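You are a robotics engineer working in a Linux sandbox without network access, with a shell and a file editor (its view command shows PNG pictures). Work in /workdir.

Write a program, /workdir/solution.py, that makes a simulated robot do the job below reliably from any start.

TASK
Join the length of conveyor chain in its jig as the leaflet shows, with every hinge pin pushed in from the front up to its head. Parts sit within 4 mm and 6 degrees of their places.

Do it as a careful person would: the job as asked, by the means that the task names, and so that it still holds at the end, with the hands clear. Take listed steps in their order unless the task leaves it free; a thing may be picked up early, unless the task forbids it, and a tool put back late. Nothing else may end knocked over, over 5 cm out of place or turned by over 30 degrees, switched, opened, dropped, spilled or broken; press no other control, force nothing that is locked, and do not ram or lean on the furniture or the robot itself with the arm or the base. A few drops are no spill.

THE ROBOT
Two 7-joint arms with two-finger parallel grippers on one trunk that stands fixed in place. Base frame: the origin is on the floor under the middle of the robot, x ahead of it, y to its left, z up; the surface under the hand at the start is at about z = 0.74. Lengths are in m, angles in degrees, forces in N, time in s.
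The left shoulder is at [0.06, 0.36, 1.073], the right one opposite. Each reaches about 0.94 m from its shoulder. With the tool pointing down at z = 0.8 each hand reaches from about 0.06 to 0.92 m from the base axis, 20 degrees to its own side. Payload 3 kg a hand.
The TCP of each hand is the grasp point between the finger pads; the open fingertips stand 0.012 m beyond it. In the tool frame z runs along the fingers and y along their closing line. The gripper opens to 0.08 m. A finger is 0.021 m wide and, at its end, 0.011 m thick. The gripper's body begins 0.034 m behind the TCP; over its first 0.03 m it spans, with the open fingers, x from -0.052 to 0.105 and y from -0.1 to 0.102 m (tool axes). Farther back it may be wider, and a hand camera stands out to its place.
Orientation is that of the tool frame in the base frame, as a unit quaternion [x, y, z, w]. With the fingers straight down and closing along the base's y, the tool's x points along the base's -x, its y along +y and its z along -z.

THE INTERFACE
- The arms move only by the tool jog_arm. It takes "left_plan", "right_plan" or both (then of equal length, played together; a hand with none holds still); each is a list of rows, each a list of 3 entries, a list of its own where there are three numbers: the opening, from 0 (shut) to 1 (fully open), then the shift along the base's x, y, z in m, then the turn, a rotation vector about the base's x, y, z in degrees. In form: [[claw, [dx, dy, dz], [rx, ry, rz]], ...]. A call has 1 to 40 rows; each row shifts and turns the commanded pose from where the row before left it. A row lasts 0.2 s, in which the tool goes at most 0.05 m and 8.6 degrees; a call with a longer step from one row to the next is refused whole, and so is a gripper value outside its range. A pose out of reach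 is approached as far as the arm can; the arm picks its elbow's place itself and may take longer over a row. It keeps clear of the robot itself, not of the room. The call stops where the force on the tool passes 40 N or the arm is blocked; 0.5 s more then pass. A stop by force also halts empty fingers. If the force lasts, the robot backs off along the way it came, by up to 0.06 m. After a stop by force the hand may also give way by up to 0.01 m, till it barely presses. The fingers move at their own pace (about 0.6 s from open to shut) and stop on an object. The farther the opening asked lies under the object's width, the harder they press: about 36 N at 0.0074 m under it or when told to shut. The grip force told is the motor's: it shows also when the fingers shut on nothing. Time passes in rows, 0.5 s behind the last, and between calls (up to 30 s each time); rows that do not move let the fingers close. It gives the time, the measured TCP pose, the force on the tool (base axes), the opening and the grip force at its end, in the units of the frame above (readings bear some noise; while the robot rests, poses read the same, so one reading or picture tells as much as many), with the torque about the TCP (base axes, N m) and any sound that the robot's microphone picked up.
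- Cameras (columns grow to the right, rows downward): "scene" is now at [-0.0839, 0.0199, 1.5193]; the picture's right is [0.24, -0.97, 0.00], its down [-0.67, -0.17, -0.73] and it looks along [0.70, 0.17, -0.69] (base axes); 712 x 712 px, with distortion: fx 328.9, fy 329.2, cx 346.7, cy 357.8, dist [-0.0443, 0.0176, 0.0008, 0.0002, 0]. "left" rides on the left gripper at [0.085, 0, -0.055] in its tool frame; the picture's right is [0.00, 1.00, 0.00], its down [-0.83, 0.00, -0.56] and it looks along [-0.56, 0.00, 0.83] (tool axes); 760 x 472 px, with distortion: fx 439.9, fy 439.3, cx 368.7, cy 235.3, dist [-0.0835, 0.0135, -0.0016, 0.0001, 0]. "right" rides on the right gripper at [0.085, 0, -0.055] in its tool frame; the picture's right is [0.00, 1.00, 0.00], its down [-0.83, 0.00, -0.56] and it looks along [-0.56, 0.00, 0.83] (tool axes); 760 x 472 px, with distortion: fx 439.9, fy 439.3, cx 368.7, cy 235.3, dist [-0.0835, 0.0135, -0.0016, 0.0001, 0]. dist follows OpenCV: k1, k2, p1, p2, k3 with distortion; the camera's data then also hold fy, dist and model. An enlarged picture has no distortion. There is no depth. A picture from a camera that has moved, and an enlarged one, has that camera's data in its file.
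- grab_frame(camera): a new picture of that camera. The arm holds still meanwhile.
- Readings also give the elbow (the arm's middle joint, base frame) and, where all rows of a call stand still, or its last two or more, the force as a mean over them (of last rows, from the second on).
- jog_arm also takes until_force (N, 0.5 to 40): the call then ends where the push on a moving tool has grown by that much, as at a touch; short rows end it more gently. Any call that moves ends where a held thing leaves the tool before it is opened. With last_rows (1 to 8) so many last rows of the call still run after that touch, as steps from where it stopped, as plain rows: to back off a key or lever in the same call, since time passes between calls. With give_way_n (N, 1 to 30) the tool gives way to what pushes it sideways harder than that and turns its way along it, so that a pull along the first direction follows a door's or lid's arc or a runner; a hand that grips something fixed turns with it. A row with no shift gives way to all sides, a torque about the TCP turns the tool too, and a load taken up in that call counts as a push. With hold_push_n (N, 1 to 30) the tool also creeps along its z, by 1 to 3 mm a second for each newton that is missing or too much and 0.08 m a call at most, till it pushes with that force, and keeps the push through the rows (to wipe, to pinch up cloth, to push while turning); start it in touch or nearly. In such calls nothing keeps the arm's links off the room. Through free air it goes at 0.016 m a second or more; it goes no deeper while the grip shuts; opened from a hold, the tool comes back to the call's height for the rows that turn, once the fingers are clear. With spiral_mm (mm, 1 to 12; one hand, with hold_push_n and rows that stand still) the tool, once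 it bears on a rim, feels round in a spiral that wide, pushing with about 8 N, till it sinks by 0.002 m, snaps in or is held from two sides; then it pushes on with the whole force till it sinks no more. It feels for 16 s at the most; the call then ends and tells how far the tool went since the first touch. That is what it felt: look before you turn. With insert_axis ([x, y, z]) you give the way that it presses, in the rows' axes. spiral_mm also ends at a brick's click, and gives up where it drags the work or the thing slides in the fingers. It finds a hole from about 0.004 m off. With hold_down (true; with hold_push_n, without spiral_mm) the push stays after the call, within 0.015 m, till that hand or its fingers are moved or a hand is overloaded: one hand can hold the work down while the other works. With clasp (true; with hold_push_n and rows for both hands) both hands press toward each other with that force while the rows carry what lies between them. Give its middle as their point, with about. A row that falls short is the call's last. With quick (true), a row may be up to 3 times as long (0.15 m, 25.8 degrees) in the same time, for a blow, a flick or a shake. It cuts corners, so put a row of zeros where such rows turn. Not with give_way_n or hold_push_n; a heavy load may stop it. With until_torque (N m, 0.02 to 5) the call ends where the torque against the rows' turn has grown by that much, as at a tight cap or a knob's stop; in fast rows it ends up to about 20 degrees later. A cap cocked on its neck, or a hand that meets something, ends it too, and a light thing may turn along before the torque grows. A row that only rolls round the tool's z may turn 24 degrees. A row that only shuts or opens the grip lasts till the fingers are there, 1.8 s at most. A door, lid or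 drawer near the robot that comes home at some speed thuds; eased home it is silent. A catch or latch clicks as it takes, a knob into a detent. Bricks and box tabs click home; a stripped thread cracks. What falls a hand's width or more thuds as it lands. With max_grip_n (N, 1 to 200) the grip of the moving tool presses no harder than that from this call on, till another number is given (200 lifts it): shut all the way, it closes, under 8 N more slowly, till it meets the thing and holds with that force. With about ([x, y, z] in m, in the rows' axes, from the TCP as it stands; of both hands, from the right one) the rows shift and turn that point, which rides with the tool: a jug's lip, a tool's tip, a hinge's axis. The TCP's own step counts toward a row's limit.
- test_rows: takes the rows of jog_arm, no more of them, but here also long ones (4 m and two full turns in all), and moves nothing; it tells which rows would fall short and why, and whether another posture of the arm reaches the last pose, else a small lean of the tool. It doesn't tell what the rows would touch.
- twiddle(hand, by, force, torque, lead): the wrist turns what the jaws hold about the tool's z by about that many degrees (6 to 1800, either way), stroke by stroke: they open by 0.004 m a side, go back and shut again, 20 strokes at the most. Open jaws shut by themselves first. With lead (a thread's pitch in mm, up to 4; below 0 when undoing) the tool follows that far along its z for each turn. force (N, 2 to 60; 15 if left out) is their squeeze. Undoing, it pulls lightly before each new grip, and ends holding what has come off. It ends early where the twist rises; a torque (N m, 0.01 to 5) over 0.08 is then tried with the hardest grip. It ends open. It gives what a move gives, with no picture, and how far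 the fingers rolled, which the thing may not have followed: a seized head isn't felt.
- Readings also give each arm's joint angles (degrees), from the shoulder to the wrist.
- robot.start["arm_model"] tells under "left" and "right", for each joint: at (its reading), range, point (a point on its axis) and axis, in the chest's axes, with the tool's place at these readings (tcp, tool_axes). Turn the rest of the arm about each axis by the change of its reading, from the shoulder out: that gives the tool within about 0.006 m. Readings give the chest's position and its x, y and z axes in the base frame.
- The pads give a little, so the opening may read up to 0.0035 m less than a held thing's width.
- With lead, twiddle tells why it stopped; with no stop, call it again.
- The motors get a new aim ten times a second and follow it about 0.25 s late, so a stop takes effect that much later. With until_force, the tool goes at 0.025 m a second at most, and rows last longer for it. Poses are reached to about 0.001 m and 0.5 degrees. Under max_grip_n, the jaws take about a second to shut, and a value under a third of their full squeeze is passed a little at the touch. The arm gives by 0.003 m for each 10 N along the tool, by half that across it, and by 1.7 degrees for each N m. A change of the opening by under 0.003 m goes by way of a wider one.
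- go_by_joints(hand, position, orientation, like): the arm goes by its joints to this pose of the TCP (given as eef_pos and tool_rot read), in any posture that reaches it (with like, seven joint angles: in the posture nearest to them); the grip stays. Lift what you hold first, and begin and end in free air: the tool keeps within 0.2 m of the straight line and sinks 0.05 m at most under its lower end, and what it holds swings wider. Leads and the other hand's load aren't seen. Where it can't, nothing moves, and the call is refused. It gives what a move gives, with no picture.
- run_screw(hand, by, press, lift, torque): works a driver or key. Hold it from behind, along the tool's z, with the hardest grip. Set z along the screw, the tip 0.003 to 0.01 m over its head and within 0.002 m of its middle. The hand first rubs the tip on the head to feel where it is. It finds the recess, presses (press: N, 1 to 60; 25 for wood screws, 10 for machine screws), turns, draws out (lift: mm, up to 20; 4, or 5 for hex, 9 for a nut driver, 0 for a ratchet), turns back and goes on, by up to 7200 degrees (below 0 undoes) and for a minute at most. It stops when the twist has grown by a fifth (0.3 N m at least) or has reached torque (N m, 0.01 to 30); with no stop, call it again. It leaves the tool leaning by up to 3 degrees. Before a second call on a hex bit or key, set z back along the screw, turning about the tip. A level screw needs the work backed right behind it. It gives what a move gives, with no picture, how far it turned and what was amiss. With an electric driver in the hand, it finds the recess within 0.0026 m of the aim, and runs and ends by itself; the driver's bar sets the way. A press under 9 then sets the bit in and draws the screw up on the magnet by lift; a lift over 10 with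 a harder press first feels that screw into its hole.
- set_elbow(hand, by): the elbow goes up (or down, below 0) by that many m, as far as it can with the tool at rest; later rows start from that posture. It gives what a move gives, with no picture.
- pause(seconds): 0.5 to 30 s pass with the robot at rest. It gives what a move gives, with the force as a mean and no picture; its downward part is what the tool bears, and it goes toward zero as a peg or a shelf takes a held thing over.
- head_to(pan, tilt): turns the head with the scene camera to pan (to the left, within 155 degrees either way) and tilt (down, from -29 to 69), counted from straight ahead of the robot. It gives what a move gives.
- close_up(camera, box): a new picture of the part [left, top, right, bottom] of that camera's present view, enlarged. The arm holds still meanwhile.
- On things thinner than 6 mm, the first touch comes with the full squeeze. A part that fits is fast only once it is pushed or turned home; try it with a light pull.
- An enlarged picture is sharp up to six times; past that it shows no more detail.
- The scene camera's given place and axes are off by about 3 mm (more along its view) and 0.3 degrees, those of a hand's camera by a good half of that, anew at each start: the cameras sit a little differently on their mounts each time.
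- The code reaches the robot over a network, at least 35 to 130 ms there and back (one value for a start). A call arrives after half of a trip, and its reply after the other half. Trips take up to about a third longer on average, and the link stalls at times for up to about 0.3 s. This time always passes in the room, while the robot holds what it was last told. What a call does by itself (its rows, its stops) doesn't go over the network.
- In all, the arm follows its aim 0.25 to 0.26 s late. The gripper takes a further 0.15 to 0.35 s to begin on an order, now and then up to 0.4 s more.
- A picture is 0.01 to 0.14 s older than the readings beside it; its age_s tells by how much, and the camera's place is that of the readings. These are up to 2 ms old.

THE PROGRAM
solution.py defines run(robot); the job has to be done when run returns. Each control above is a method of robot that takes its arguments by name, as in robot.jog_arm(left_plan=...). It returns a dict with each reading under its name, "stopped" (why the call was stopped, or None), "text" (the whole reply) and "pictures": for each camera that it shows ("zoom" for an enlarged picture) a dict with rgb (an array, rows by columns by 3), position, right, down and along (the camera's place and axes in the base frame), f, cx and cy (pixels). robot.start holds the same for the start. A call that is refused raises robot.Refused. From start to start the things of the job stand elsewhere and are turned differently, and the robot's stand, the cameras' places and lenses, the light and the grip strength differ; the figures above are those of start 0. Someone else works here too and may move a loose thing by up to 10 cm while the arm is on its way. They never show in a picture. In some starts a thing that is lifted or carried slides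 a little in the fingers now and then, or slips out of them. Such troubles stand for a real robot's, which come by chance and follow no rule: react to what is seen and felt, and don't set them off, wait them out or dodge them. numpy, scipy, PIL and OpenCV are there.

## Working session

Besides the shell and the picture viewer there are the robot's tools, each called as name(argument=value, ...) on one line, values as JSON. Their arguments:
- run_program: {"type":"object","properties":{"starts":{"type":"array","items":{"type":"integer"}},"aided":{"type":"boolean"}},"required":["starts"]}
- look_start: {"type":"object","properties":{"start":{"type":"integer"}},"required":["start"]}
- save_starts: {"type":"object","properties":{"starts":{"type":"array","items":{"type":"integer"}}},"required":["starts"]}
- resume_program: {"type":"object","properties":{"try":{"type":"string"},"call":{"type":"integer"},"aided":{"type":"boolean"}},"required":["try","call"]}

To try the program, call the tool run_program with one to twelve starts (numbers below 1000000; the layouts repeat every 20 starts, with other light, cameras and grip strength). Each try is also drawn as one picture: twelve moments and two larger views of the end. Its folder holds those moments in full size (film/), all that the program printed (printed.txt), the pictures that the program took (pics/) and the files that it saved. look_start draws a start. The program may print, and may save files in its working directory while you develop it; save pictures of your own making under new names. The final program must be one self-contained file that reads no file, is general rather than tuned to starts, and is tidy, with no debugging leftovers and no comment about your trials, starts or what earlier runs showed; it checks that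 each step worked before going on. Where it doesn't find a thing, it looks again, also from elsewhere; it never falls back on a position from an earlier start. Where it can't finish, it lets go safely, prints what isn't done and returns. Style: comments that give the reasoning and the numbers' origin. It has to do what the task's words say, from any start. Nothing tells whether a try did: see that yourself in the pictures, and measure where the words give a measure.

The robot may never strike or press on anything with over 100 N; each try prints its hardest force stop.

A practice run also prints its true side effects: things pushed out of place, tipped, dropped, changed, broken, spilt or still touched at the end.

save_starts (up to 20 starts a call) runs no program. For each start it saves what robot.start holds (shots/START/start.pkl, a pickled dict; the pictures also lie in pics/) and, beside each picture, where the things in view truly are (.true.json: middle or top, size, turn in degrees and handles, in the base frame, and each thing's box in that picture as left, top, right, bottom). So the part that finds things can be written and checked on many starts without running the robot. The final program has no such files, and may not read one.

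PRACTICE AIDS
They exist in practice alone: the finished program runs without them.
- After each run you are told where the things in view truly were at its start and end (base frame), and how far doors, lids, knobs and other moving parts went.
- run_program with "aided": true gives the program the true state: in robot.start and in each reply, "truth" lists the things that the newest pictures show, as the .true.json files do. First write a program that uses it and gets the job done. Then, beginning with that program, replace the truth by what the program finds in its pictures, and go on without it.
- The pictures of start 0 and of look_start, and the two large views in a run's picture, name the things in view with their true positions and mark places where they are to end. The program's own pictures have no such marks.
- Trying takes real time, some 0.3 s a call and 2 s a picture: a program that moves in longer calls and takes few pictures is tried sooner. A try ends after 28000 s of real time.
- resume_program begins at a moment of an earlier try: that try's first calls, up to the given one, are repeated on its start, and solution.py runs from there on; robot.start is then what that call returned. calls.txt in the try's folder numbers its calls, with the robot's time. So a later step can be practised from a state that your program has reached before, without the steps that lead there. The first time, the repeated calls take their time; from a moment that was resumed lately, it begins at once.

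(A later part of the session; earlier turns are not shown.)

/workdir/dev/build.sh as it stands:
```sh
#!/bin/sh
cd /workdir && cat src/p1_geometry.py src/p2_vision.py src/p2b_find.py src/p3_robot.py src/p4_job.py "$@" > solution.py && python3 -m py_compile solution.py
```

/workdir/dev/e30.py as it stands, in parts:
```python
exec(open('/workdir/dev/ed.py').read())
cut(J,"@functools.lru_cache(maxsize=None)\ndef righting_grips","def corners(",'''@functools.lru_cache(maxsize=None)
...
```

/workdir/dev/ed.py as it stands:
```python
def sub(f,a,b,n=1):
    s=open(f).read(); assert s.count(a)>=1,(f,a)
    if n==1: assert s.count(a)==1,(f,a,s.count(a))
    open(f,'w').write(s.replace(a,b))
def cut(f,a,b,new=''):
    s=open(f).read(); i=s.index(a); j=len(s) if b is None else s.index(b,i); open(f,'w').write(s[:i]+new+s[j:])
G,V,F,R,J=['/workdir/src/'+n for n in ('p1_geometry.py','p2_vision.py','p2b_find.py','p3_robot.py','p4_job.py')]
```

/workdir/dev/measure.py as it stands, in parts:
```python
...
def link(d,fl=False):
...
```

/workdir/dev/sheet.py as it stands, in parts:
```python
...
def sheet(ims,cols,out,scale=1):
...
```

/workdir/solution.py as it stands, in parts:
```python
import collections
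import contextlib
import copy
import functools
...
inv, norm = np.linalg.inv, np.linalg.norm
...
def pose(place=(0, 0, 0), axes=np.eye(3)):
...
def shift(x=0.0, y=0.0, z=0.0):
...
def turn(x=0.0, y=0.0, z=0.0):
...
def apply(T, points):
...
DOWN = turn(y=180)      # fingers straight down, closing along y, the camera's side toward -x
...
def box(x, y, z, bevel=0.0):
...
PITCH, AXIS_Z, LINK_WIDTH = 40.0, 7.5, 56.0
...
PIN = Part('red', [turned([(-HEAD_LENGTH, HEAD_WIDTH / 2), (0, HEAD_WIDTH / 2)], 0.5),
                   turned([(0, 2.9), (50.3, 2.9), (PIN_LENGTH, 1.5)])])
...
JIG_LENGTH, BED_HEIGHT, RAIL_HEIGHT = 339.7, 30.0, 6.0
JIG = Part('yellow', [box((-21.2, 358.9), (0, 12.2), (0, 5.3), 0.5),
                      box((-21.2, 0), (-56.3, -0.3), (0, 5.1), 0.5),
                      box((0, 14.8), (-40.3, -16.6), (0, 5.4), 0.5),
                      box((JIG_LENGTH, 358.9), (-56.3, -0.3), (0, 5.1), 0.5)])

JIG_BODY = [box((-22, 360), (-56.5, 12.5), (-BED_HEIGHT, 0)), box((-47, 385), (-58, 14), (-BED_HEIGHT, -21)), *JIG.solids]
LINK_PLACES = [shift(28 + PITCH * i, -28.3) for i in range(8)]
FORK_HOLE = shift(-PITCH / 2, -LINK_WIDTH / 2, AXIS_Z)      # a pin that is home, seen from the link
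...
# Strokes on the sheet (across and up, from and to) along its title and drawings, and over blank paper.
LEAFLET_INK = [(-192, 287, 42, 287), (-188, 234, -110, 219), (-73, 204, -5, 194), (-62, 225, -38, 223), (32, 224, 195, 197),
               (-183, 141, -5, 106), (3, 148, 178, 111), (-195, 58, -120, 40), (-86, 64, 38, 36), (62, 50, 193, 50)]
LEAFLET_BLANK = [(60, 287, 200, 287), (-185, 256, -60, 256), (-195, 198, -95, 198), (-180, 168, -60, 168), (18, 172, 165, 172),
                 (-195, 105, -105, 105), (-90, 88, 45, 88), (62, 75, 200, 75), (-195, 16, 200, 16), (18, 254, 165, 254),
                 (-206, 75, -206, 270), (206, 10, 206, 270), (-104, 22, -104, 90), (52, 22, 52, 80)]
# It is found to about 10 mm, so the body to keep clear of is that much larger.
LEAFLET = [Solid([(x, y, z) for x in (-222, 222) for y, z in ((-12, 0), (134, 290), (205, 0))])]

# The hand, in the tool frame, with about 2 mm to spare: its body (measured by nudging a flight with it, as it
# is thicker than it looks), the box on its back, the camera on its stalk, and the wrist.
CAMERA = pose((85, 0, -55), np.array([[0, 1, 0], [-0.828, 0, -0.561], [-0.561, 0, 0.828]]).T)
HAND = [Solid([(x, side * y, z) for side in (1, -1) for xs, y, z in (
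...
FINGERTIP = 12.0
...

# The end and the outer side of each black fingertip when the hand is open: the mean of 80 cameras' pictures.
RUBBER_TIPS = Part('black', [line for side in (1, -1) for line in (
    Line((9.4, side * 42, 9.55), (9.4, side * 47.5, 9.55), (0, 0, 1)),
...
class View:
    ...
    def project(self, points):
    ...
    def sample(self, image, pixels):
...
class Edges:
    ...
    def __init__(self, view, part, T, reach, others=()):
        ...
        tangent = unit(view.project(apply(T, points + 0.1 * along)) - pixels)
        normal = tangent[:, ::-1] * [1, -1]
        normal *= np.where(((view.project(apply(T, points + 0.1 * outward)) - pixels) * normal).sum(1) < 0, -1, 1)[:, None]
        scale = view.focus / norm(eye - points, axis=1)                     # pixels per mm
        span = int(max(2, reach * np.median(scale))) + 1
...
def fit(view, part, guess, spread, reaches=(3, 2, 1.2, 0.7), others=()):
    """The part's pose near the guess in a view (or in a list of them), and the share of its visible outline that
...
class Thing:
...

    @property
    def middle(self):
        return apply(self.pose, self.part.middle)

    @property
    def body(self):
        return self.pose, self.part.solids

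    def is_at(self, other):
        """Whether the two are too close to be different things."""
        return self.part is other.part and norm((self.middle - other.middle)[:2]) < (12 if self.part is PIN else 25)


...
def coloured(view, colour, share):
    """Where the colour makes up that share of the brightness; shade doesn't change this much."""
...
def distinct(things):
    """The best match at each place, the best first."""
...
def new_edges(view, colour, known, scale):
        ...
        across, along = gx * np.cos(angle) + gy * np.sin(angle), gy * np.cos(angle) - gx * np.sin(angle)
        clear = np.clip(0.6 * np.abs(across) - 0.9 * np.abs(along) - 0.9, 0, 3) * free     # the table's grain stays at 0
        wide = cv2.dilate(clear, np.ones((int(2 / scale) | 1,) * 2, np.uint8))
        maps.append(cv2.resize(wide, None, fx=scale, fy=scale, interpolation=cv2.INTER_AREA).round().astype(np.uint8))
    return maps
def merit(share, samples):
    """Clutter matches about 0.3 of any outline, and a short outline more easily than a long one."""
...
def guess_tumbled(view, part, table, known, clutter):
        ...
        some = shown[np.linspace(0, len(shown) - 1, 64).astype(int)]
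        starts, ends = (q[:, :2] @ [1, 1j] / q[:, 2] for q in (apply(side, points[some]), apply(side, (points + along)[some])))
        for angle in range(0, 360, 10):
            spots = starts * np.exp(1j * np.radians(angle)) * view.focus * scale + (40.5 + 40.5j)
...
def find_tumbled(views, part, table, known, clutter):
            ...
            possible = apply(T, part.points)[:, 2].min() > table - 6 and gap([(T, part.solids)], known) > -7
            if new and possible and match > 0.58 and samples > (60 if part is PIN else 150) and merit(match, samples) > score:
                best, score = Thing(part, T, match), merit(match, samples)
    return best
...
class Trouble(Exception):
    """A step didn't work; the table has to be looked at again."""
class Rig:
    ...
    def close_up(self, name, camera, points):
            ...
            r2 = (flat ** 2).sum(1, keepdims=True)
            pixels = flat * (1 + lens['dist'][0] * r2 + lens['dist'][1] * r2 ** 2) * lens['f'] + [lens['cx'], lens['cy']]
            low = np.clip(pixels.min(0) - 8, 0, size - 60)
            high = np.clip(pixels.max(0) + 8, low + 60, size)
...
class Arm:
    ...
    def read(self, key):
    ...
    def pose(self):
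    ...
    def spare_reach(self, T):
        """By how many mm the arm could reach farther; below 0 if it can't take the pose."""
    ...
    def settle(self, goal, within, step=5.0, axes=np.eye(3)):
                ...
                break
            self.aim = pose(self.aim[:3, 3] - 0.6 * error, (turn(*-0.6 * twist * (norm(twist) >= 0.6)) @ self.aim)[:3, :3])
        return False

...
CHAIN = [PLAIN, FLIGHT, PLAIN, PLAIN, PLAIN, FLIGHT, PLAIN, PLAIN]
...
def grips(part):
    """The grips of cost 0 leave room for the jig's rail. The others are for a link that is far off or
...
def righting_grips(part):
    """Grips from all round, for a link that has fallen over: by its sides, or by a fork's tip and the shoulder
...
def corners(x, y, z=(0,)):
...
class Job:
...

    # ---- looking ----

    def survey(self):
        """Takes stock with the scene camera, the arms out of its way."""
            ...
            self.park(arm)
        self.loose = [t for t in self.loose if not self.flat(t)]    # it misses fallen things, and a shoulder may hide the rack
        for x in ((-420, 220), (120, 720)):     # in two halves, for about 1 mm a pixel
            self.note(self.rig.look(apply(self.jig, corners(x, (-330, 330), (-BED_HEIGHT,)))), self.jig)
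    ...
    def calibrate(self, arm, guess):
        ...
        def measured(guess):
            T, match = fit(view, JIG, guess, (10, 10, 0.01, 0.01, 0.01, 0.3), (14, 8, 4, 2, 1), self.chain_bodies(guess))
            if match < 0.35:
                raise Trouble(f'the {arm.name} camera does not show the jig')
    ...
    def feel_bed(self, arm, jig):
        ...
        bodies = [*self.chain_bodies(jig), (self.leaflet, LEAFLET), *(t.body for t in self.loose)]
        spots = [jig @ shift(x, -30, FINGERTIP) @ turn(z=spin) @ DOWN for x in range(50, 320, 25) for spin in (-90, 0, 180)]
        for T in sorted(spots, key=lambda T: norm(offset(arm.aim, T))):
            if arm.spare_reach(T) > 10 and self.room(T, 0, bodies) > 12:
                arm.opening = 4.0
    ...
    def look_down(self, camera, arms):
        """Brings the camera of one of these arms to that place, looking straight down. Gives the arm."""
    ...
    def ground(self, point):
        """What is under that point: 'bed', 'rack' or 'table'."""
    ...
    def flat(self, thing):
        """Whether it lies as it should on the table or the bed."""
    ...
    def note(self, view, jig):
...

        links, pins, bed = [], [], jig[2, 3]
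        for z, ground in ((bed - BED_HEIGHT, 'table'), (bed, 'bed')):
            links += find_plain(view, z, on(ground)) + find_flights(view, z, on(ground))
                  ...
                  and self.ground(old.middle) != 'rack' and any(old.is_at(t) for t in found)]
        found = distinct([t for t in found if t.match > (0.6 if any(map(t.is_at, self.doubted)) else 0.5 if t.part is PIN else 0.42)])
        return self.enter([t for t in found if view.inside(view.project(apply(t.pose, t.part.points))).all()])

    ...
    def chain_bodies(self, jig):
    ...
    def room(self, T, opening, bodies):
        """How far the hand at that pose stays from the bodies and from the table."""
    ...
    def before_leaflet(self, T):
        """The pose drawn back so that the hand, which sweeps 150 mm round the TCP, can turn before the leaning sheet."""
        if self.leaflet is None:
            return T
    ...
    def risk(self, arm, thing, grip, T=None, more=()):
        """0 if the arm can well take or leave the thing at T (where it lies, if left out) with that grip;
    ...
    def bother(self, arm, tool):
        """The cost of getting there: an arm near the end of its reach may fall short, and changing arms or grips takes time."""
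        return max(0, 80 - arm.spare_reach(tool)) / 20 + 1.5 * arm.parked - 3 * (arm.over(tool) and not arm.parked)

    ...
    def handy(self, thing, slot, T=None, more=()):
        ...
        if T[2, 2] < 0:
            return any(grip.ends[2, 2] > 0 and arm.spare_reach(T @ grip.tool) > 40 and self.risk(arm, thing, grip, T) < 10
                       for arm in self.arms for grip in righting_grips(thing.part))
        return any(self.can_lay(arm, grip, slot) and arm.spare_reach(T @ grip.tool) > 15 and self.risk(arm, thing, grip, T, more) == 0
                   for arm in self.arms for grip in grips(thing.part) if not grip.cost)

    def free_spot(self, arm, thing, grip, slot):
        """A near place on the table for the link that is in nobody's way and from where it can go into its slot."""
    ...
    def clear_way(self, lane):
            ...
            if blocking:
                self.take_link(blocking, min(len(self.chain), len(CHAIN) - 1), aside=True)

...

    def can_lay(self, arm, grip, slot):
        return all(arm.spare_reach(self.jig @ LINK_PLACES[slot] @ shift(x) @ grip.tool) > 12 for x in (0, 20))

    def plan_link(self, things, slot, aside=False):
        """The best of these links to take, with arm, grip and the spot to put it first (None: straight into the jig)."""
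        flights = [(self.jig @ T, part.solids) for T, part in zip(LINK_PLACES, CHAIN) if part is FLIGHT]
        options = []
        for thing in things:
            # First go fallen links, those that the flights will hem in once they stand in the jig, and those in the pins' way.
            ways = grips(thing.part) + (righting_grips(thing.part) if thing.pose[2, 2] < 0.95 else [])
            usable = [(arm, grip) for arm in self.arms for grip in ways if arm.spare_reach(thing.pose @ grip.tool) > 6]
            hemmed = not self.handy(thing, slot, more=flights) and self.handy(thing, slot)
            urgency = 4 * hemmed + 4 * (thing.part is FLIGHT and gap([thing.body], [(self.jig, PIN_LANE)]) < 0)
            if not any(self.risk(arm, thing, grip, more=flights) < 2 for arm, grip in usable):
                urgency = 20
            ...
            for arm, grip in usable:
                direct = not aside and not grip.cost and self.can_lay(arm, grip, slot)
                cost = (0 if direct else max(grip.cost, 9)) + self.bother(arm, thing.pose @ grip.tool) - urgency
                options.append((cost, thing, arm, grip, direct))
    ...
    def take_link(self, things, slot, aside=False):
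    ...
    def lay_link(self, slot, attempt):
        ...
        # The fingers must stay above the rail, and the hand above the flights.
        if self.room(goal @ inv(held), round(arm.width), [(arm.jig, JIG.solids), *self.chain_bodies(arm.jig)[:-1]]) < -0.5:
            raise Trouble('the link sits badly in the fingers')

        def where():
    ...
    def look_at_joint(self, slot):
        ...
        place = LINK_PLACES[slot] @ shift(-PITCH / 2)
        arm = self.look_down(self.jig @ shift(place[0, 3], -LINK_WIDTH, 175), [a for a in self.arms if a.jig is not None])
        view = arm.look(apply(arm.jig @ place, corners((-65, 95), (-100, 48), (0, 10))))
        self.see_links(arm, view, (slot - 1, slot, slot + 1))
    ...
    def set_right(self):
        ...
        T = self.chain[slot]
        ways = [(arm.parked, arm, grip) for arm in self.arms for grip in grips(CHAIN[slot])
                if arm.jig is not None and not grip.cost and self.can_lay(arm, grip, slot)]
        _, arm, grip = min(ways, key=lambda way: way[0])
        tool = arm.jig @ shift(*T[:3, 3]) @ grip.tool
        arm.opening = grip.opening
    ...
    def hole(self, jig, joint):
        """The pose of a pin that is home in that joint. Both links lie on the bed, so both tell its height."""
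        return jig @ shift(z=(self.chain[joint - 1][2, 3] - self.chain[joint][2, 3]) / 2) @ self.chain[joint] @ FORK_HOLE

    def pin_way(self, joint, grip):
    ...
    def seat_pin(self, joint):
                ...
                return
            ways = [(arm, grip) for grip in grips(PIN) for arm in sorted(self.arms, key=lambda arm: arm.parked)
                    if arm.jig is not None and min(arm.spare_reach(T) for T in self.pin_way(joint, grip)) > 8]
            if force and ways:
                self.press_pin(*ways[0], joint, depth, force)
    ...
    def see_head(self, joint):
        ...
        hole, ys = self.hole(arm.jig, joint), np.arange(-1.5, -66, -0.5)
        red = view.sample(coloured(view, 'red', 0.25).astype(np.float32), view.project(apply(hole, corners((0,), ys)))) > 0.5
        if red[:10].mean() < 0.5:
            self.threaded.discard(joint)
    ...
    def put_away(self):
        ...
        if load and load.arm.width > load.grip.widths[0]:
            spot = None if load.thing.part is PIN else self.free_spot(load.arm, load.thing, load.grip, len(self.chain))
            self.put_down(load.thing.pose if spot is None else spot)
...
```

```bash
cd /workdir && cat dev/dbg.py dev/hooks.py dev/drop.py dev/dropn.py dev/lg.sh; awk 'length > 120 {print FILENAME": "FNR": "length}' src/*.py; python3 -m pyflakes --version; python3 -m flake8 --version; nproc
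```

```text
# ---- development only ----
import pickle, sys, time
np.set_printoptions(precision=2, suppress=True, linewidth=200)
_n = [0]
_log = []
def say(*a):
    with open('log.txt', 'a') as f: print(f'[{_n[0]}]', *a, file=f)
_call = Rig.call
def _logged(self, name, **a):
    try: r = _call(self, name, **a)
    except Trouble as e: say('REFUSED', e); raise
    _n[0] += 1
    if name == 'jog_arm':
        side = 'left' if 'left_plan' in a else 'right'; rows = a[side + '_plan']
        d = np.sum([row[1] for row in rows], 0) * 1000
        say(f"   t{r['clock']:.0f} {side[0]} rows {len(rows)} d{d.round(1)} uf {a.get('until_force')} -> {np.array(r[side + '_eef_pos']) * 1000} F{np.array(r[side + '_force']).round(1)} w{r[side + '_width'] * 1000:.1f} j{np.round(r[side + '_joint angles']).astype(int).tolist()}", ('STOP ' + r['stopped'][:90]) if r['stopped'] else '', r.get('sound') or '')
    if name == 'go_by_joints':
        side = a['hand']; say(f"   t{r['clock']:.0f} {side[0]} SWING -> {np.array(r[side + '_eef_pos']) * 1000} j{np.round(r[side + '_joint angles']).astype(int).tolist()} like {np.round(a['like']).astype(int).tolist()}", r['stopped'] or '')
    return r
Rig.call = _logged
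_vinit = View.__init__
def _vi(self, picture, *a, **k):
    _vinit(self, picture, *a, **k); self.no = _n[0]; self.picture = picture; self.drawn = None
View.__init__ = _vi
def overlay(view, things, name=None, others=()):
    if view.drawn is None: view.drawn = np.clip(view.rgb[:, :, ::-1] * 1.15, 0, 255).astype(np.uint8).copy()
    im = view.drawn
    for part, T in things:
        e = Edges(view, part, T, 0.7, others)
        if not len(e.points): continue
        m = np.abs(e.misses(T))
        for p, d in zip(view.project(apply(T, e.points)), m):
            cv2.circle(im, tuple((p * 16).astype(int).tolist()), 16, (0, 255, 0) if d < 0.3 else (255, 0, 255), -1, cv2.LINE_AA, 4)
    if name is not None: cv2.imwrite(f'ov_{view.no:03d}{name}.jpg', im)
    return im
def _wrapfit(name):
    inner = globals()[name]
    def outer(view, part, guess, *a, **k):
        T, m = inner(view, part, guess, *a, **k)
        caller = sys._getframe(1).f_code.co_name
        if hasattr(Job, caller):
            g = guess[0] if isinstance(guess, list) else guess
            say(f' {caller} {name} {part.colour} match {m:.2f} off {offset(g, T)}')
            if part.colour != 'black': overlay(view, [(part, T)], '', k.get('others', a[2] if len(a) > 2 else ()))
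        return T, m
    globals()[name] = outer
_wrapfit('fit'); _wrapfit('best_fit')
_cnt = collections.Counter()
def _hook(name, after=None):
    inner = getattr(Job, name)
    def outer(self, *a, **k):
        if after is None: _cnt[name] += 1
        if after is None: say(name.upper(), *[x for x in a if isinstance(x, (int, str))])
        try: r = inner(self, *a, **k)
        except Trouble as e:
            if not hasattr(e, 'told'): e.told = 1; say('TROUBLE in', name, e); print(f'[{_n[0]}]', end=' ')
            raise
        if after: after(self, r, *a)
        return r
    setattr(Job, name, outer)
for _name in ('survey', 'add_link', 'add_pin', 'lay_link', 'thread_pin', 'press_pin', 'seat_pin', 'put_down', 'recover', 'search', 'set_right'): _hook(_name)
def _noted(J, found, view, jig):
    overlay(view, [(t.part, t.pose) for t in found], '')
    say(' noted', [(t.part.colour[0], *t.middle.round().astype(int).tolist(), round(heading(t.pose[:, 0])), round(float(t.match), 2)) for t in found])
_hook('note', _noted)
_hook('calibrate', lambda J, r, arm, g: say(' calibrated', arm.name, 'cam', offset(CAMERA, arm.camera), 'jig', arm.jig[:3, 3], offset(g, arm.jig)))
_plan = lambda J, r, *a: say(' plan', r[0].middle.round(), r[1].name, f'cost {r[2].cost} open {r[2].opening} risk {J.risk(r[1], r[0], r[2]):.1f} reach {r[1].spare_reach(r[0].pose @ r[2].tool):.0f}', None if r[3] is None else r[3][:2, 3].round())
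_hook('plan_link', _plan); _hook('plan_pin', _plan)
_hook('see_held', lambda J, r, *a: say(' held', offset(inv(J.carried.grip.tool), J.carried.pose)))
_hook('see_head', lambda J, r, *a: say(' head', r if r is None else round(r, 2)))
_do = Job.do
def _done(J):
    try: _do(J)
    finally: print('links', len(J.chain), 'pins', len(J.pinned), 't', round(J.rig.readings['clock']), dict(_cnt))
Job.do = _done
_hook('see_link', lambda J, r, arm, view, slot, *a: say(f'   link {slot} at', offset(LINK_PLACES[slot], J.chain[slot])[[0, 1, 2, 5]], '' if r else 'NOT SEEN'))
_hook('see_links', lambda J, *a: say('   gaps', {k: round(float(v), 1) for k, v in J.gaps.items()}))
_ft = find_tumbled
def find_tumbled(views, part, *a):
    t = _ft(views, part, *a)
    say(' tumbled', part.colour, None if t is None else (t.middle.round(), 'z axis', t.pose[:3, 2], round(t.match, 2)))
    if t: overlay(views[0], [(part, t.pose)], '')
    return t

# ---- development only: lets go of what is carried, over or near the jig ----
_job, _left, _rng = [None], {'link': LINK_DROPS, 'pin': PIN_DROPS}, [None]
_init = Job.__init__
def _ji(self, robot):
    _init(self, robot); _job[0] = self
    _rng[0] = np.random.default_rng(int(robot.start['pictures']['scene']['rgb'].sum()) % 100000)
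Job.__init__ = _ji
_jog = Arm.jog
def _dropping(self, poses, **options):
    J = _job[0]; load = J and J.carried
    if load and load.arm is self and not options and len(poses) > 4 and self.opening == 0:
        kind = 'pin' if load.thing.part is PIN else 'link'
        where = [apply(inv(J.jig), apply(T @ load.pose, load.thing.part.middle)) for T in poses]
        ks = [k for k, (x, y, z) in enumerate(where[:-1]) if -40 < x < 380 and -110 < y < 60 and z > 25 and k > 0]
        if ks and _left[kind] and _rng[0].random() < (0.2 if kind == 'link' else 0.2):
            k = int(_rng[0].choice(ks)); _left[kind] -= 1
            plan = [self.aim] + poses[:k + 1]
            plan += [plan[-1]] * 2
            opens = [0.0] * max(0, k - 2) + [min(1, (self.width + 12) / 80)] * 99
            rows = [[o, ((B[:3, 3] - A[:3, 3]) / 1000).tolist(), rotvec(B @ inv(A)).tolist()] for o, A, B in zip(opens, plan, plan[1:])]
            if len(rows) <= 40:
                self.rig.call('jog_arm', **{f'{self.name}_plan': rows}); self.aim = plan[-1]; self.parked = False
                _jog(self, [self.aim])
                say('DROPPED', load.thing.part.colour, where[k].round()); print('drop', load.thing.part.colour[0], where[k].round()[:2], end=' ')
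                return 'lost'
    return _jog(self, poses, **options)
Arm.jog = _dropping
LINK_DROPS, PIN_DROPS = 3, 1
#!/bin/sh
# lg.sh RUN[:START] from to [width]
r=${1%%:*}; s=${1#*:}; [ "$s" = "$1" ] && s='*'
awk -F'[][]' -v a=$2 -v b=$3 '$2>=a && $2<=b' /workdir/runs/$(printf %03d $r)_start$s/log.txt | sed 's/ j\[[^]]*\]//; s/STOP stopped in row \([0-9]*\).*as much as.*/TOUCH \1/; s/ uf None//; s/   */ /g' | cut -c1-${4:-150}
src/p1_geometry.py: 177: 122
src/p1_geometry.py: 184: 124
src/p1_geometry.py: 186: 127
src/p2_vision.py: 81: 123
src/p2b_find.py: 169: 121
src/p2b_find.py: 200: 127
src/p2b_find.py: 228: 126
src/p3_robot.py: 37: 121
src/p3_robot.py: 181: 123
src/p4_job.py: 129: 127
src/p4_job.py: 192: 121
src/p4_job.py: 203: 124
src/p4_job.py: 267: 134
src/p4_job.py: 338: 121
src/p4_job.py: 374: 128
src/p4_job.py: 467: 122
src/p4_job.py: 469: 134
src/p4_job.py: 505: 121
src/p4_job.py: 509: 127
src/p4_job.py: 590: 123
src/p4_job.py: 653: 122
src/p4_job.py: 696: 121
src/p4_job.py: 707: 121
src/p4_job.py: 805: 125
2
python3.13: No module named pyflakes
python3.13: No module named flake8
```

```bash
cd /workdir && cat > dev/e31.py <<'EOF'
exec(open('/workdir/dev/ed.py').read())
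sub(G, '''import collections
import contextlib
''', '''"""Joins the conveyor chain in its jig: eight links and seven hinge pins, in the leaflet's order.

Seeing. The scene camera finds the jig, the leaflet's stand and the parts to about 10 mm. What has to be exact is
measured again from close by with a hand's camera, by laying the part's outline on the picture's edges: each part
before it is taken, how it sits in the fingers, and the rail and the links that it has to meet.

Links. A link is gripped across its sides, set against the jig's back rail and slid to the left till its fork has
taken its neighbour's tongue. One that is far off, hemmed in or fallen over is first put down somewhere handier.

Pins. A pin is pinched by its head, fed into its hole from the front with light taps, and pushed home with the shut
fingertips. A picture then has to show the head against the link.

Mishaps. A step that fails its check raises Trouble. The hand is then emptied, the table is looked at afresh and
the work goes on from what is really there. One arm works at a time while the other waits out to the side.
"""

import collections
import contextlib
''')
sub(G, '''JIG_BODY = [box((-22, 360), (-56.5, 12.5), (-BED_HEIGHT, 0)), box((-47, 385), (-58, 14), (-BED_HEIGHT, -21)), *JIG.solids]
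''', '''JIG_BODY = JIG.solids + [box((-22, 360), (-56.5, 12.5), (-BED_HEIGHT, 0)),      # the bed
                         box((-47, 385), (-58, 14), (-BED_HEIGHT, -21))]        # its foot
''')
sub(G, '''LEAFLET_INK = [(-192, 287, 42, 287), (-188, 234, -110, 219), (-73, 204, -5, 194), (-62, 225, -38, 223), (32, 224, 195, 197),
               (-183, 141, -5, 106), (3, 148, 178, 111), (-195, 58, -120, 40), (-86, 64, 38, 36), (62, 50, 193, 50)]
LEAFLET_BLANK = [(60, 287, 200, 287), (-185, 256, -60, 256), (-195, 198, -95, 198), (-180, 168, -60, 168), (18, 172, 165, 172),
                 (-195, 105, -105, 105), (-90, 88, 45, 88), (62, 75, 200, 75), (-195, 16, 200, 16), (18, 254, 165, 254),
                 (-206, 75, -206, 270), (206, 10, 206, 270), (-104, 22, -104, 90), (52, 22, 52, 80)]
''', '''LEAFLET_INK = [(-192, 287, 42, 287), (-188, 234, -110, 219), (-73, 204, -5, 194), (-62, 225, -38, 223),
               (32, 224, 195, 197), (-183, 141, -5, 106), (3, 148, 178, 111), (-195, 58, -120, 40),
               (-86, 64, 38, 36), (62, 50, 193, 50)]
LEAFLET_BLANK = [(60, 287, 200, 287), (-185, 256, -60, 256), (-195, 198, -95, 198), (-180, 168, -60, 168),
                 (18, 172, 165, 172), (-195, 105, -105, 105), (-90, 88, 45, 88), (62, 75, 200, 75),
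                 (-195, 16, 200, 16), (18, 254, 165, 254), (-206, 75, -206, 270), (206, 10, 206, 270),
                 (-104, 22, -104, 90), (52, 22, 52, 80)]
''')
sub(G, '''# The hand, in the tool frame, with about 2 mm to spare: its body (measured by nudging a flight with it, as it
# is thicker than it looks), the box on its back, the camera on its stalk, and the wrist.
''', '''# The hand, in the tool frame, with about 2 mm to spare: its body (measured by touch, as it is thicker than it
# looks), the box on its back, the camera on its stalk, and the wrist. The camera's place is from the robot's data.
''')
sub(G, '''# The end and the outer side of each black fingertip when the hand is open: the mean of 80 cameras' pictures.
''', '''# The end and the outer side of each black fingertip when the hand is open, as a camera at its told place sees them.
''')
sub(V, '''        normal = tangent[:, ::-1] * [1, -1]
        normal *= np.where(((view.project(apply(T, points + 0.1 * outward)) - pixels) * normal).sum(1) < 0, -1, 1)[:, None]
''', '''        normal, away = tangent[:, ::-1] * [1, -1], view.project(apply(T, points + 0.1 * outward)) - pixels
        normal *= np.where((away * normal).sum(1) < 0, -1, 1)[:, None]
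''')
sub(F, '''        wide = cv2.dilate(clear, np.ones((int(2 / scale) | 1,) * 2, np.uint8))
''', '''        wide = cv2.dilate(clear, np.ones((int(2 / scale) | 1,) * 2, np.uint8))
''')
sub(F, '''        clear = np.clip(0.6 * np.abs(across) - 0.9 * np.abs(along) - 0.9, 0, 3) * free     # the table's grain stays at 0
''', '''        clear = np.clip(0.6 * np.abs(across) - 0.9 * np.abs(along) - 0.9, 0, 3) * free     # 0 for the table's grain
''')
sub(F, '''        starts, ends = (q[:, :2] @ [1, 1j] / q[:, 2] for q in (apply(side, points[some]), apply(side, (points + along)[some])))
''', '''        starts, ends = (apply(side, p[some]) for p in (points, points + along))
        starts, ends = (q[:, :2] @ [1, 1j] / q[:, 2] for q in (starts, ends))       # as complex numbers, to turn them
''')
sub(F, '''            if new and possible and match > 0.58 and samples > (60 if part is PIN else 150) and merit(match, samples) > score:
''', '''            clear = match > 0.58 and samples > (60 if part is PIN else 150)
            if new and possible and clear and merit(match, samples) > score:
''')
sub(R, '''            pixels = flat * (1 + lens['dist'][0] * r2 + lens['dist'][1] * r2 ** 2) * lens['f'] + [lens['cx'], lens['cy']]
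''', '''            k1, k2 = lens['dist'][:2]
            pixels = flat * (1 + k1 * r2 + k2 * r2 ** 2) * lens['f'] + [lens['cx'], lens['cy']]
''')
sub(R, '''            self.aim = pose(self.aim[:3, 3] - 0.6 * error, (turn(*-0.6 * twist * (norm(twist) >= 0.6)) @ self.aim)[:3, :3])
''', '''            twist *= norm(twist) >= 0.6
            self.aim = pose(self.aim[:3, 3] - 0.6 * error, (turn(*-0.6 * twist) @ self.aim)[:3, :3])
''')
sub(J, '''        self.loose = [t for t in self.loose if not self.flat(t)]    # it misses fallen things, and a shoulder may hide the rack
''', '''        # What doesn't lie flat is kept: this camera misses fallen things, and a shoulder may hide the rack.
        self.loose = [t for t in self.loose if not self.flat(t)]
''')
sub(J, '''            T, match = fit(view, JIG, guess, (10, 10, 0.01, 0.01, 0.01, 0.3), (14, 8, 4, 2, 1), self.chain_bodies(guess))
''', '''            spread = (10, 10, 0.01, 0.01, 0.01, 0.3)
            T, match = fit(view, JIG, guess, spread, (14, 8, 4, 2, 1), self.chain_bodies(guess))
''')
sub(J, '''        spots = [jig @ shift(x, -30, FINGERTIP) @ turn(z=spin) @ DOWN for x in range(50, 320, 25) for spin in (-90, 0, 180)]
''', '''        spots = [jig @ shift(x, -30, FINGERTIP) @ turn(z=spin) @ DOWN
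                 for x in range(50, 320, 25) for spin in (-90, 0, 180)]
''')
sub(J, '''        found = distinct([t for t in found if t.match > (0.6 if any(map(t.is_at, self.doubted)) else 0.5 if t.part is PIN else 0.42)])
''', '''        found = distinct(filter(credible, found))
''')
sub(J, '''        links, pins, bed = [], [], jig[2, 3]
''', '''        def credible(thing):        # clutter matches about 0.3 of an outline, and more of a pin's simple one
            return thing.match > (0.6 if any(map(thing.is_at, self.doubted)) else 0.5 if thing.part is PIN else 0.42)

        links, pins, bed = [], [], jig[2, 3]
''')
sub(J, '''        """The pose drawn back so that the hand, which sweeps 150 mm round the TCP, can turn before the leaning sheet."""
''', '''        """The pose drawn back so that the hand, which sweeps 150 mm round the TCP, can turn before the sheet."""
''')
sub(J, '''        """The cost of getting there: an arm near the end of its reach may fall short, and changing arms or grips takes time."""
''', '''        """The cost of getting there: a stretched arm may fall short, and changing arms or grips takes time."""
''')
sub(J, '''            return any(grip.ends[2, 2] > 0 and arm.spare_reach(T @ grip.tool) > 40 and self.risk(arm, thing, grip, T) < 10
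                       for arm in self.arms for grip in righting_grips(thing.part))
        return any(self.can_lay(arm, grip, slot) and arm.spare_reach(T @ grip.tool) > 15 and self.risk(arm, thing, grip, T, more) == 0
                   for arm in self.arms for grip in grips(thing.part) if not grip.cost)
''', '''            return any(arm.spare_reach(T @ grip.tool) > 40 and self.risk(arm, thing, grip, T) < 10
                       for arm in self.arms for grip in righting_grips(thing.part) if grip.ends[2, 2] > 0)
        return any(arm.spare_reach(T @ grip.tool) > 15 and self.risk(arm, thing, grip, T, more) == 0
                   for arm in self.arms for grip in grips(thing.part) if self.can_lay(arm, grip, slot))
''')
sub(J, '''    def can_lay(self, arm, grip, slot):
        return all(arm.spare_reach(self.jig @ LINK_PLACES[slot] @ shift(x) @ grip.tool) > 12 for x in (0, 20))
''', '''    def can_lay(self, arm, grip, slot):
        place = self.jig @ LINK_PLACES[slot]
        return not grip.cost and all(arm.spare_reach(place @ shift(x) @ grip.tool) > 12 for x in (0, 20))
''')
sub(J, '''                direct = not aside and not grip.cost and self.can_lay(arm, grip, slot)
''', '''                direct = not aside and self.can_lay(arm, grip, slot)
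''')
sub(J, '''                if arm.jig is not None and not grip.cost and self.can_lay(arm, grip, slot)]
''', '''                if arm.jig is not None and self.can_lay(arm, grip, slot)]
''')
sub(J, '''        """The best of these links to take, with arm, grip and the spot to put it first (None: straight into the jig)."""
''', '''        """The best of these links to take, with arm, grip and the spot to put it first (None: into the jig)."""
''')
sub(J, '''            # First go fallen links, those that the flights will hem in once they stand in the jig, and those in the pins' way.
            ways = grips(thing.part) + (righting_grips(thing.part) if thing.pose[2, 2] < 0.95 else [])
            usable = [(arm, grip) for arm in self.arms for grip in ways if arm.spare_reach(thing.pose @ grip.tool) > 6]
''', '''            ways = grips(thing.part) + (righting_grips(thing.part) if thing.pose[2, 2] < 0.95 else [])
            usable = [(arm, grip) for arm in self.arms for grip in ways if arm.spare_reach(thing.pose @ grip.tool) > 6]
            # First go fallen links, those that the flights will hem in once they stand in the jig, and those in
            # the pins' way.
''')
sub(J, '''        if self.room(goal @ inv(held), round(arm.width), [(arm.jig, JIG.solids), *self.chain_bodies(arm.jig)[:-1]]) < -0.5:
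''', '''        bodies = [(arm.jig, JIG.solids), *self.chain_bodies(arm.jig)[:-1]]
        if self.room(goal @ inv(held), round(arm.width), bodies) < -0.5:
''')
sub(J, '''        arm = self.look_down(self.jig @ shift(place[0, 3], -LINK_WIDTH, 175), [a for a in self.arms if a.jig is not None])
''', '''        arm = self.look_down(self.jig @ shift(place[0, 3], -LINK_WIDTH, 175), self.calibrated)
''')
sub(J, '''    # ---- looking ----

''', '''    @property
    def calibrated(self):
        return [arm for arm in self.arms if arm.jig is not None]

    @property
    def next_slot(self):
        return min(len(self.chain), len(CHAIN) - 1)

    # ---- looking ----

''')
sub(J, '''        ways = [(arm.parked, arm, grip) for arm in self.arms for grip in grips(CHAIN[slot])
                if arm.jig is not None and self.can_lay(arm, grip, slot)]
        _, arm, grip = min(ways, key=lambda way: way[0])
''', '''        ways = [(arm, grip) for arm in self.calibrated for grip in grips(CHAIN[slot]) if self.can_lay(arm, grip, slot)]
        arm, grip = min(ways, key=lambda way: way[0].parked)
''')
sub(J, '''            ways = [(arm, grip) for grip in grips(PIN) for arm in sorted(self.arms, key=lambda arm: arm.parked)
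                    if arm.jig is not None and min(arm.spare_reach(T) for T in self.pin_way(joint, grip)) > 8]
''', '''            ways = [(arm, grip) for grip in grips(PIN) for arm in sorted(self.calibrated, key=lambda arm: arm.parked)
                    if min(arm.spare_reach(T) for T in self.pin_way(joint, grip)) > 8]
''')
sub(J, '''self.take_link(blocking, min(len(self.chain), len(CHAIN) - 1), aside=True)''', '''self.take_link(blocking, self.next_slot, aside=True)''')
sub(J, '''self.free_spot(load.arm, load.thing, load.grip, len(self.chain))''', '''self.free_spot(load.arm, load.thing, load.grip, self.next_slot)''')
sub(J, '''        return jig @ shift(z=(self.chain[joint - 1][2, 3] - self.chain[joint][2, 3]) / 2) @ self.chain[joint] @ FORK_HOLE
''', '''        tongue, fork = self.chain[joint - 1:joint + 1]
        return jig @ shift(z=(tongue[2, 3] - fork[2, 3]) / 2) @ fork @ FORK_HOLE
''')
sub(J, '''        red = view.sample(coloured(view, 'red', 0.25).astype(np.float32), view.project(apply(hole, corners((0,), ys)))) > 0.5
''', '''        axis = view.project(apply(hole, corners((0,), ys)))
        red = view.sample(coloured(view, 'red', 0.25).astype(np.float32), axis) > 0.5
''')
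EOF
cp -r src /tmp/src_e30 && python3 dev/e31.py && dev/build.sh && awk 'length > 120 {print FILENAME": "FNR": "length": "$0}' src/*.py; python3 - <<'EOF'
import ast,re,collections
src=open('/workdir/solution.py').read()
t=ast.parse(src)
names=collections.Counter()
for n in ast.walk(t):
    if isinstance(n,ast.Name): names[n.id]+=1
    if isinstance(n,ast.Attribute): names[n.attr]+=1
for n in ast.walk(t):
    if isinstance(n,(ast.FunctionDef,ast.ClassDef)) and names[n.name]==0: print('unused def',n.name)
    if isinstance(n,ast.FunctionDef):
        used={m.id for m in ast.walk(n) if isinstance(m,ast.Name) and isinstance(m.ctx,ast.Load)}
        for a in n.args.args:
            if a.arg not in used and a.arg!='self': print('unused arg',n.name,a.arg)
        for m in ast.walk(n):
            if isinstance(m,ast.Name) and isinstance(m.ctx,ast.Store) and m.id not in used and m.id!='_': print('unused var',n.name,m.id)
print([k for k,v in names.items() if v==1 and k.isupper()])
st={n.attr for n in ast.walk(t) if isinstance(n,ast.Attribute) and isinstance(n.ctx,ast.Store)}
ld={n.attr for n in ast.walk(t) if isinstance(n,ast.Attribute) and isinstance(n.ctx,ast.Load)}
print(st-ld)
EOF
```

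```text
src/p4_job.py: 724: 121:                 cost = grip.cost + self.bother(arm, thing.pose @ grip.tool) + apply(inv(self.jig), thing.middle)[0] / 200
unused def run
unused def __init__
unused def __init__
unused def __init__
unused arg outline eye
unused arg outline step
unused arg hides eye
unused def __init__
unused def __init__
unused def __init__
unused def __init__
unused def __init__
unused def __init__
unused def __init__
unused def __init__
['INTER_LINEAR', 'RETR_CCOMP', 'CHAIN_APPROX_NONE', 'BORDER_REPLICATE', 'MORPH_CLOSE', 'CV_32F', 'INTER_AREA']
set()
```

```bash
cd /workdir && cat > dev/e32.py <<'EOF'
exec(open('/workdir/dev/ed.py').read())
sub(J, '''                cost = grip.cost + self.bother(arm, thing.pose @ grip.tool) + apply(inv(self.jig), thing.middle)[0] / 200
                cost -= min(reach, 40) / 10 + 30 * (self.ground(thing.middle) != 'rack')
''', '''                cost = grip.cost + self.bother(arm, thing.pose @ grip.tool) - min(reach, 40) / 10
                cost += apply(inv(self.jig), thing.middle)[0] / 200 - 30 * (self.ground(thing.middle) != 'rack')
''')
EOF
python3 dev/e32.py && dev/build.sh && python3 dev/t_plan.py 0 7 12 && dev/build.sh dev/dbg.py dev/hooks.py dev/dropn.py dev/drop.py && tail -3 solution.py
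```

```text
0 L326 L350 pl1.2 L245 L261 pl1.2 pr R56 L140 pr pr [l c0.0 r93 [140, 77]>35] L85 [l c12.0 r163 [-81, 30]>35] L188 pr pr 3.3
7 L252 L83 pl2.2 L251 L262 pr2.2!2 pr1.2 L47 [l c14.0 r28 [-80, 176]>59] L20 pr!3 pr [r c0.0 r104 [144, -157]>31] R120 [l c12.0!7 r26 [200, 54]>181] R102 pr1.2!3 pr 4.8
12 R364 R227 pr R125 R14 pr pr [r c12.0 r158 [19, 82]>206] R263 R68 pr pr [r c12.0 r211 [132, 80]>206] R386 [r c25.0 r19 [-211, 154]>81] R24 pr!2 pr 8.4
                return 'lost'
    return _jog(self, poses, **options)
Arm.jog = _dropping
```

run_program(starts=[101,112,113,119])

```text
start 101: the program ran to its end; ended at 1406 s after 599 calls; force stops 0; side effects: none; picture: runs/028_start101/film.png
truly, at the start (base frame, m): plain link middle [0.522, 0.209, 0.748], turned -101.0 degrees; flight link middle [0.649, 0.276, 0.762], turned 83.0 degrees; plain link middle [0.768, 0.372, 0.748], turned -43.0 degrees; plain link middle [0.645, 0.471, 0.748], turned -160.0 degrees; plain link middle [0.54, 0.047, 0.748], turned 39.0 degrees; flight link middle [0.568, 0.332, 0.762], turned 2.0 degrees; plain link middle [0.515, -0.068, 0.748], turned -62.0 degrees; plain link middle [0.743, 0.043, 0.748], turned 126.0 degrees; hinge pin middle [0.752, -0.16, 0.763], turned -90.0 degrees; hinge pin middle [0.752, -0.19, 0.763], turned -90.0 degrees; hinge pin middle [0.752, -0.219, 0.763], turned -90.0 degrees; hinge pin middle [0.752, -0.25, 0.763], turned -90.0 degrees; hinge pin middle [0.752, -0.279, 0.763], turned -90.0 degrees; hinge pin middle [0.752, -0.31, 0.763], turned -90.0 degrees; hinge pin middle [0.752, -0.339, 0.763], turned -90.0 degrees; chain leaflet middle [0.947, -0.025, 0.873], turned -77.0 degrees
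truly, at the end (base frame, m): plain link middle [0.635, 0.063, 0.778], turned -90.0 degrees; flight link middle [0.635, 0.102, 0.792], turned -90.0 degrees; plain link middle [0.635, 0.023, 0.778], turned -90.0 degrees; plain link middle [0.636, -0.017, 0.778], turned -90.0 degrees; plain link middle [0.635, 0.142, 0.778], turned -90.0 degrees; flight link middle [0.635, -0.057, 0.792], turned -90.0 degrees; plain link middle [0.635, -0.097, 0.778], turned -90.0 degrees; plain link middle [0.635, -0.138, 0.778], turned -90.0 degrees; hinge pin middle [0.63, 0.122, 0.777], turned -90.0 degrees; hinge pin middle [0.63, 0.003, 0.777], turned -90.0 degrees; hinge pin middle [0.63, 0.082, 0.777], turned -90.0 degrees; hinge pin middle [0.63, 0.043, 0.777], turned -90.0 degrees; hinge pin middle [0.651, -0.09, 0.79], turned -105.0 degrees; hinge pin middle [0.63, -0.077, 0.777], turned -90.0 degrees
drop w [ 74. -48.] [26] link 1: the left arm stopped: lost
[37] link 1: a part does not lie as it seemed to
drop w [ 47. -31.] [55] link 1: the left arm stopped: lost
drop w [-36.  17.] [69] link 1: the left arm stopped: lost
[250] link 5: the fingers did not close on the part as they should
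[367] link 7: the left arm stopped: stopped in row 7 (left hand): the held thing left the tool; the commanded pose is now the measured one
[402] link 7: a part does not lie as it seemed to
drop r [247. -30.] [470] pin 6: the right arm stopped: lost
[505] pin 7: no pin can be taken
[514] pin 7: no pin can be taken
[527] pin 7: a part does not lie as it seemed to
[541] pin 7: a part does not lie as it seemed to
[555] pin 7: a part does not lie as it seemed to
[569] pin 7: a part does not lie as it seemed to
[583] pin 7: a part does not lie as it seemed to
[597] pin 7: a part does not lie as it seemed to
links 8 pins 6 t 1399 {'recover': 16, 'survey': 16, 'add_link': 15, 'lay_link': 10, 'search': 4, 'put_down': 5, 'add_pin': 15, 'thread_pin': 7, 'press_pin': 6, 'seat_pin': 6, 'set_right': 1}
Not done: pin 7

start 112: the program ran to its end; ended at 1555 s after 670 calls; force stops 0; side effects: none; picture: runs/028_start112/film.png
truly, at the start (base frame, m): plain link middle [0.485, -0.341, 0.748], turned -6.0 degrees; flight link middle [0.789, -0.342, 0.762], turned 115.0 degrees; plain link middle [0.711, -0.196, 0.748], turned -147.0 degrees; plain link middle [0.79, -0.074, 0.748], turned 101.0 degrees; plain link middle [0.914, -0.307, 0.748], turned 132.0 degrees; flight link middle [0.612, -0.23, 0.762], turned 0.0 degrees; plain link middle [0.701, -0.419, 0.748], turned -163.0 degrees; plain link middle [0.62, -0.498, 0.748], turned 29.0 degrees; hinge pin middle [0.489, -0.645, 0.763], turned -135.0 degrees; hinge pin middle [0.468, -0.667, 0.763], turned -135.0 degrees; hinge pin middle [0.447, -0.687, 0.763], turned -135.0 degrees; hinge pin middle [0.425, -0.709, 0.763], turned -135.0 degrees; hinge pin middle [0.405, -0.729, 0.763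], turned -135.0 degrees; hinge pin middle [0.383, -0.751, 0.763], turned -135.0 degrees; hinge pin middle [0.362, -0.772, 0.763], turned -135.0 degrees; chain leaflet middle [0.746, -0.631, 0.873], turned -132.0 degrees
truly, at the end (base frame, m): plain link middle [0.536, -0.433, 0.778], turned -135.0 degrees; flight link middle [0.48, -0.49, 0.792], turned -135.0 degrees; plain link middle [0.62, -0.349, 0.778], turned -135.0 degrees; plain link middle [0.564, -0.405, 0.778], turned -135.0 degrees; plain link middle [0.424, -0.546, 0.778], turned -135.0 degrees; flight link middle [0.592, -0.377, 0.792], turned -135.0 degrees; plain link middle [0.452, -0.518, 0.778], turned -135.0 degrees; plain link middle [0.508, -0.461, 0.778], turned -135.0 degrees; hinge pin middle [0.518, -0.444, 0.777], turned -135.0 degrees; hinge pin middle [0.49, -0.472, 0.777], turned -135.0 degrees; hinge pin middle [0.423, -0.459, 0.744], turned -136.0 degrees; hinge pin middle [0.362, -0.772, 0.763], turned -135.0 degrees
drop w [ 80. -77.] [27] link 1: the right arm stopped: lost
drop w [ 48. -42.] [40] link 1: the right arm stopped: lost
drop w [  48. -101.] [55] link 1: the right arm stopped: lost
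[65] link 1: the hand met something on the way down
drop r [245. -94.] [429] pin 6: the right arm stopped: lost
[464] pin 6: the pin does not go home
[498] pin 6: the pin does not go home
[532] pin 6: the pin does not go home
[566] pin 6: the pin does not go home
[600] pin 6: the pin does not go home
[634] pin 6: the pin does not go home
[668] pin 6: the pin does not go home
links 8 pins 5 t 1546 {'recover': 12, 'survey': 12, 'add_link': 12, 'lay_link': 12, 'put_down': 5, 'add_pin': 13, 'thread_pin': 6, 'press_pin': 26, 'seat_pin': 12, 'set_right': 1}
Not done: pin 6, pin 7

start 113: the program ran to its end; ended at 1031 s after 415 calls; force stops 0; side effects: none; picture: runs/028_start113/film.png
truly, at the start (base frame, m): plain link middle [0.476, 0.34, 0.748], turned 71.0 degrees; flight link middle [0.606, 0.334, 0.762], turned 112.0 degrees; plain link middle [0.416, 0.454, 0.748], turned -74.0 degrees; plain link middle [0.435, 0.178, 0.748], turned 33.0 degrees; plain link middle [0.633, 0.249, 0.748], turned -3.0 degrees; flight link middle [0.846, 0.282, 0.762], turned -30.0 degrees; plain link middle [0.461, 0.032, 0.748], turned 180.0 degrees; plain link middle [0.622, -0.004, 0.748], turned 75.0 degrees; hinge pin middle [0.652, -0.11, 0.763], turned -90.0 degrees; hinge pin middle [0.652, -0.14, 0.763], turned -90.0 degrees; hinge pin middle [0.652, -0.169, 0.763], turned -90.0 degrees; hinge pin middle [0.652, -0.2, 0.763], turned -90.0 degrees; hinge pin middle [0.652, -0.229, 0.763], turned -90.0 degrees; hinge pin middle [0.652, -0.26, 0.763], turned -90.0 degrees; hinge pin middle [0.652, -0.289, 0.763], turned -90.0 degrees; chain leaflet middle [0.872, -0.029, 0.873], turned -88.0 degrees
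truly, at the end (base frame, m): plain link middle [0.476, 0.34, 0.748], turned 71.0 degrees; flight link middle [0.535, 0.15, 0.792], turned -90.0 degrees; plain link middle [0.416, 0.454, 0.748], turned -74.0 degrees; plain link middle [0.435, 0.178, 0.748], turned 33.0 degrees; plain link middle [0.633, 0.249, 0.748], turned -3.0 degrees; flight link middle [0.846, 0.282, 0.762], turned -30.0 degrees; plain link middle [0.535, 0.19, 0.778], turned -90.0 degrees; plain link middle [0.622, -0.004, 0.748], turned 75.0 degrees; hinge pin middle [0.471, 0.171, 0.752], turned 13.0 degrees; hinge pin middle [0.53, 0.17, 0.777], turned -90.0 degrees; hinge pin middle [0.652, -0.169, 0.763], turned -90.0 degrees; hinge pin middle [0.652, -0.2, 0.763], turned -90.0 degrees; hinge pin middle [0.652, -0.229, 0.763], turned -90.0 degrees; hinge pin middle [0.652, -0.26, 0.763], turned -90.0 degrees; hinge pin middle [0.652, -0.289, 0.763], turned -90.0 degrees
drop b [14. 56.] [62] link 2: the left arm stopped: lost
[75] link 2: a part does not lie as it seemed to
drop b [87. 55.] [109] link 2: the left arm stopped: lost
drop r [ 49. -94.] [159] pin 1: the left arm stopped: lost
[217] pin 1: the pin does not go home
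[250] pin 1: the pin does not go home
[283] pin 1: the pin does not go home
[316] pin 1: the pin does not go home
[349] pin 1: the pin does not go home
[382] pin 1: the pin does not go home
[413] pin 1: the pin does not go home
links 2 pins 0 t 1025 {'recover': 11, 'survey': 11, 'add_link': 5, 'lay_link': 2, 'put_down': 3, 'search': 11, 'add_pin': 8, 'thread_pin': 2, 'press_pin': 22, 'seat_pin': 7}
Not done: pin 1, link 3, link 4, pin 2, pin 3, link 5, link 6, pin 4, pin 5, link 7, link 8, pin 6, pin 7

start 119: the program ran to its end; ended at 971 s after 472 calls; force stops 0; side effects: none; picture: runs/028_start119/film.png
truly, at the start (base frame, m): plain link middle [0.504, 0.226, 0.748], turned -96.0 degrees; flight link middle [0.736, 0.289, 0.762], turned 2.0 degrees; plain link middle [0.627, 0.454, 0.748], turned 123.0 degrees; plain link middle [0.767, 0.028, 0.748], turned 2.0 degrees; plain link middle [0.763, 0.46, 0.748], turned 147.0 degrees; flight link middle [0.524, 0.371, 0.762], turned 35.0 degrees; plain link middle [0.56, -0.256, 0.748], turned -115.0 degrees; plain link middle [0.536, 0.091, 0.748], turned -134.0 degrees; hinge pin middle [0.752, -0.111, 0.763], turned -90.0 degrees; hinge pin middle [0.752, -0.141, 0.763], turned -90.0 degrees; hinge pin middle [0.752, -0.169, 0.763], turned -90.0 degrees; hinge pin middle [0.752, -0.201, 0.763], turned -90.0 degrees; hinge pin middle [0.752, -0.229, 0.763], turned -90.0 degrees; hinge pin middle [0.752, -0.261, 0.763], turned -90.0 degrees; hinge pin middle [0.752, -0.289, 0.763], turned -90.0 degrees
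truly, at the end (base frame, m): plain link middle [0.635, 0.191, 0.778], turned -91.0 degrees; flight link middle [0.635, -0.009, 0.792], turned -90.0 degrees; plain link middle [0.635, -0.049, 0.778], turned -90.0 degrees; plain link middle [0.635, 0.032, 0.778], turned -90.0 degrees; plain link middle [0.635, 0.112, 0.778], turned -90.0 degrees; flight link middle [0.635, 0.152, 0.792], turned -90.0 degrees; plain link middle [0.635, 0.072, 0.778], turned -90.0 degrees; plain link middle [0.635, -0.09, 0.778], turned -90.0 degrees; hinge pin middle [0.63, 0.171, 0.777], turned 90.0 degrees; hinge pin middle [0.63, 0.132, 0.777], turned -90.0 degrees; hinge pin middle [0.63, 0.092, 0.777], turned -90.0 degrees; hinge pin middle [0.63, 0.012, 0.777], turned -90.0 degrees; hinge pin middle [0.63, 0.052, 0.777], turned -90.0 degrees
drop w [ 60. -47.] [26] link 1: the left arm stopped: lost
drop r [ 49. -31.] [88] pin 1: the right arm stopped: lost
drop w [322. -68.] [163] link 4: the right arm stopped: lost
links 8 pins 7 t 965 {'recover': 4, 'survey': 4, 'add_link': 10, 'lay_link': 10, 'add_pin': 8, 'thread_pin': 8, 'press_pin': 10, 'seat_pin': 14, 'put_down': 3}
The chain is joined and every pin is home.
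```

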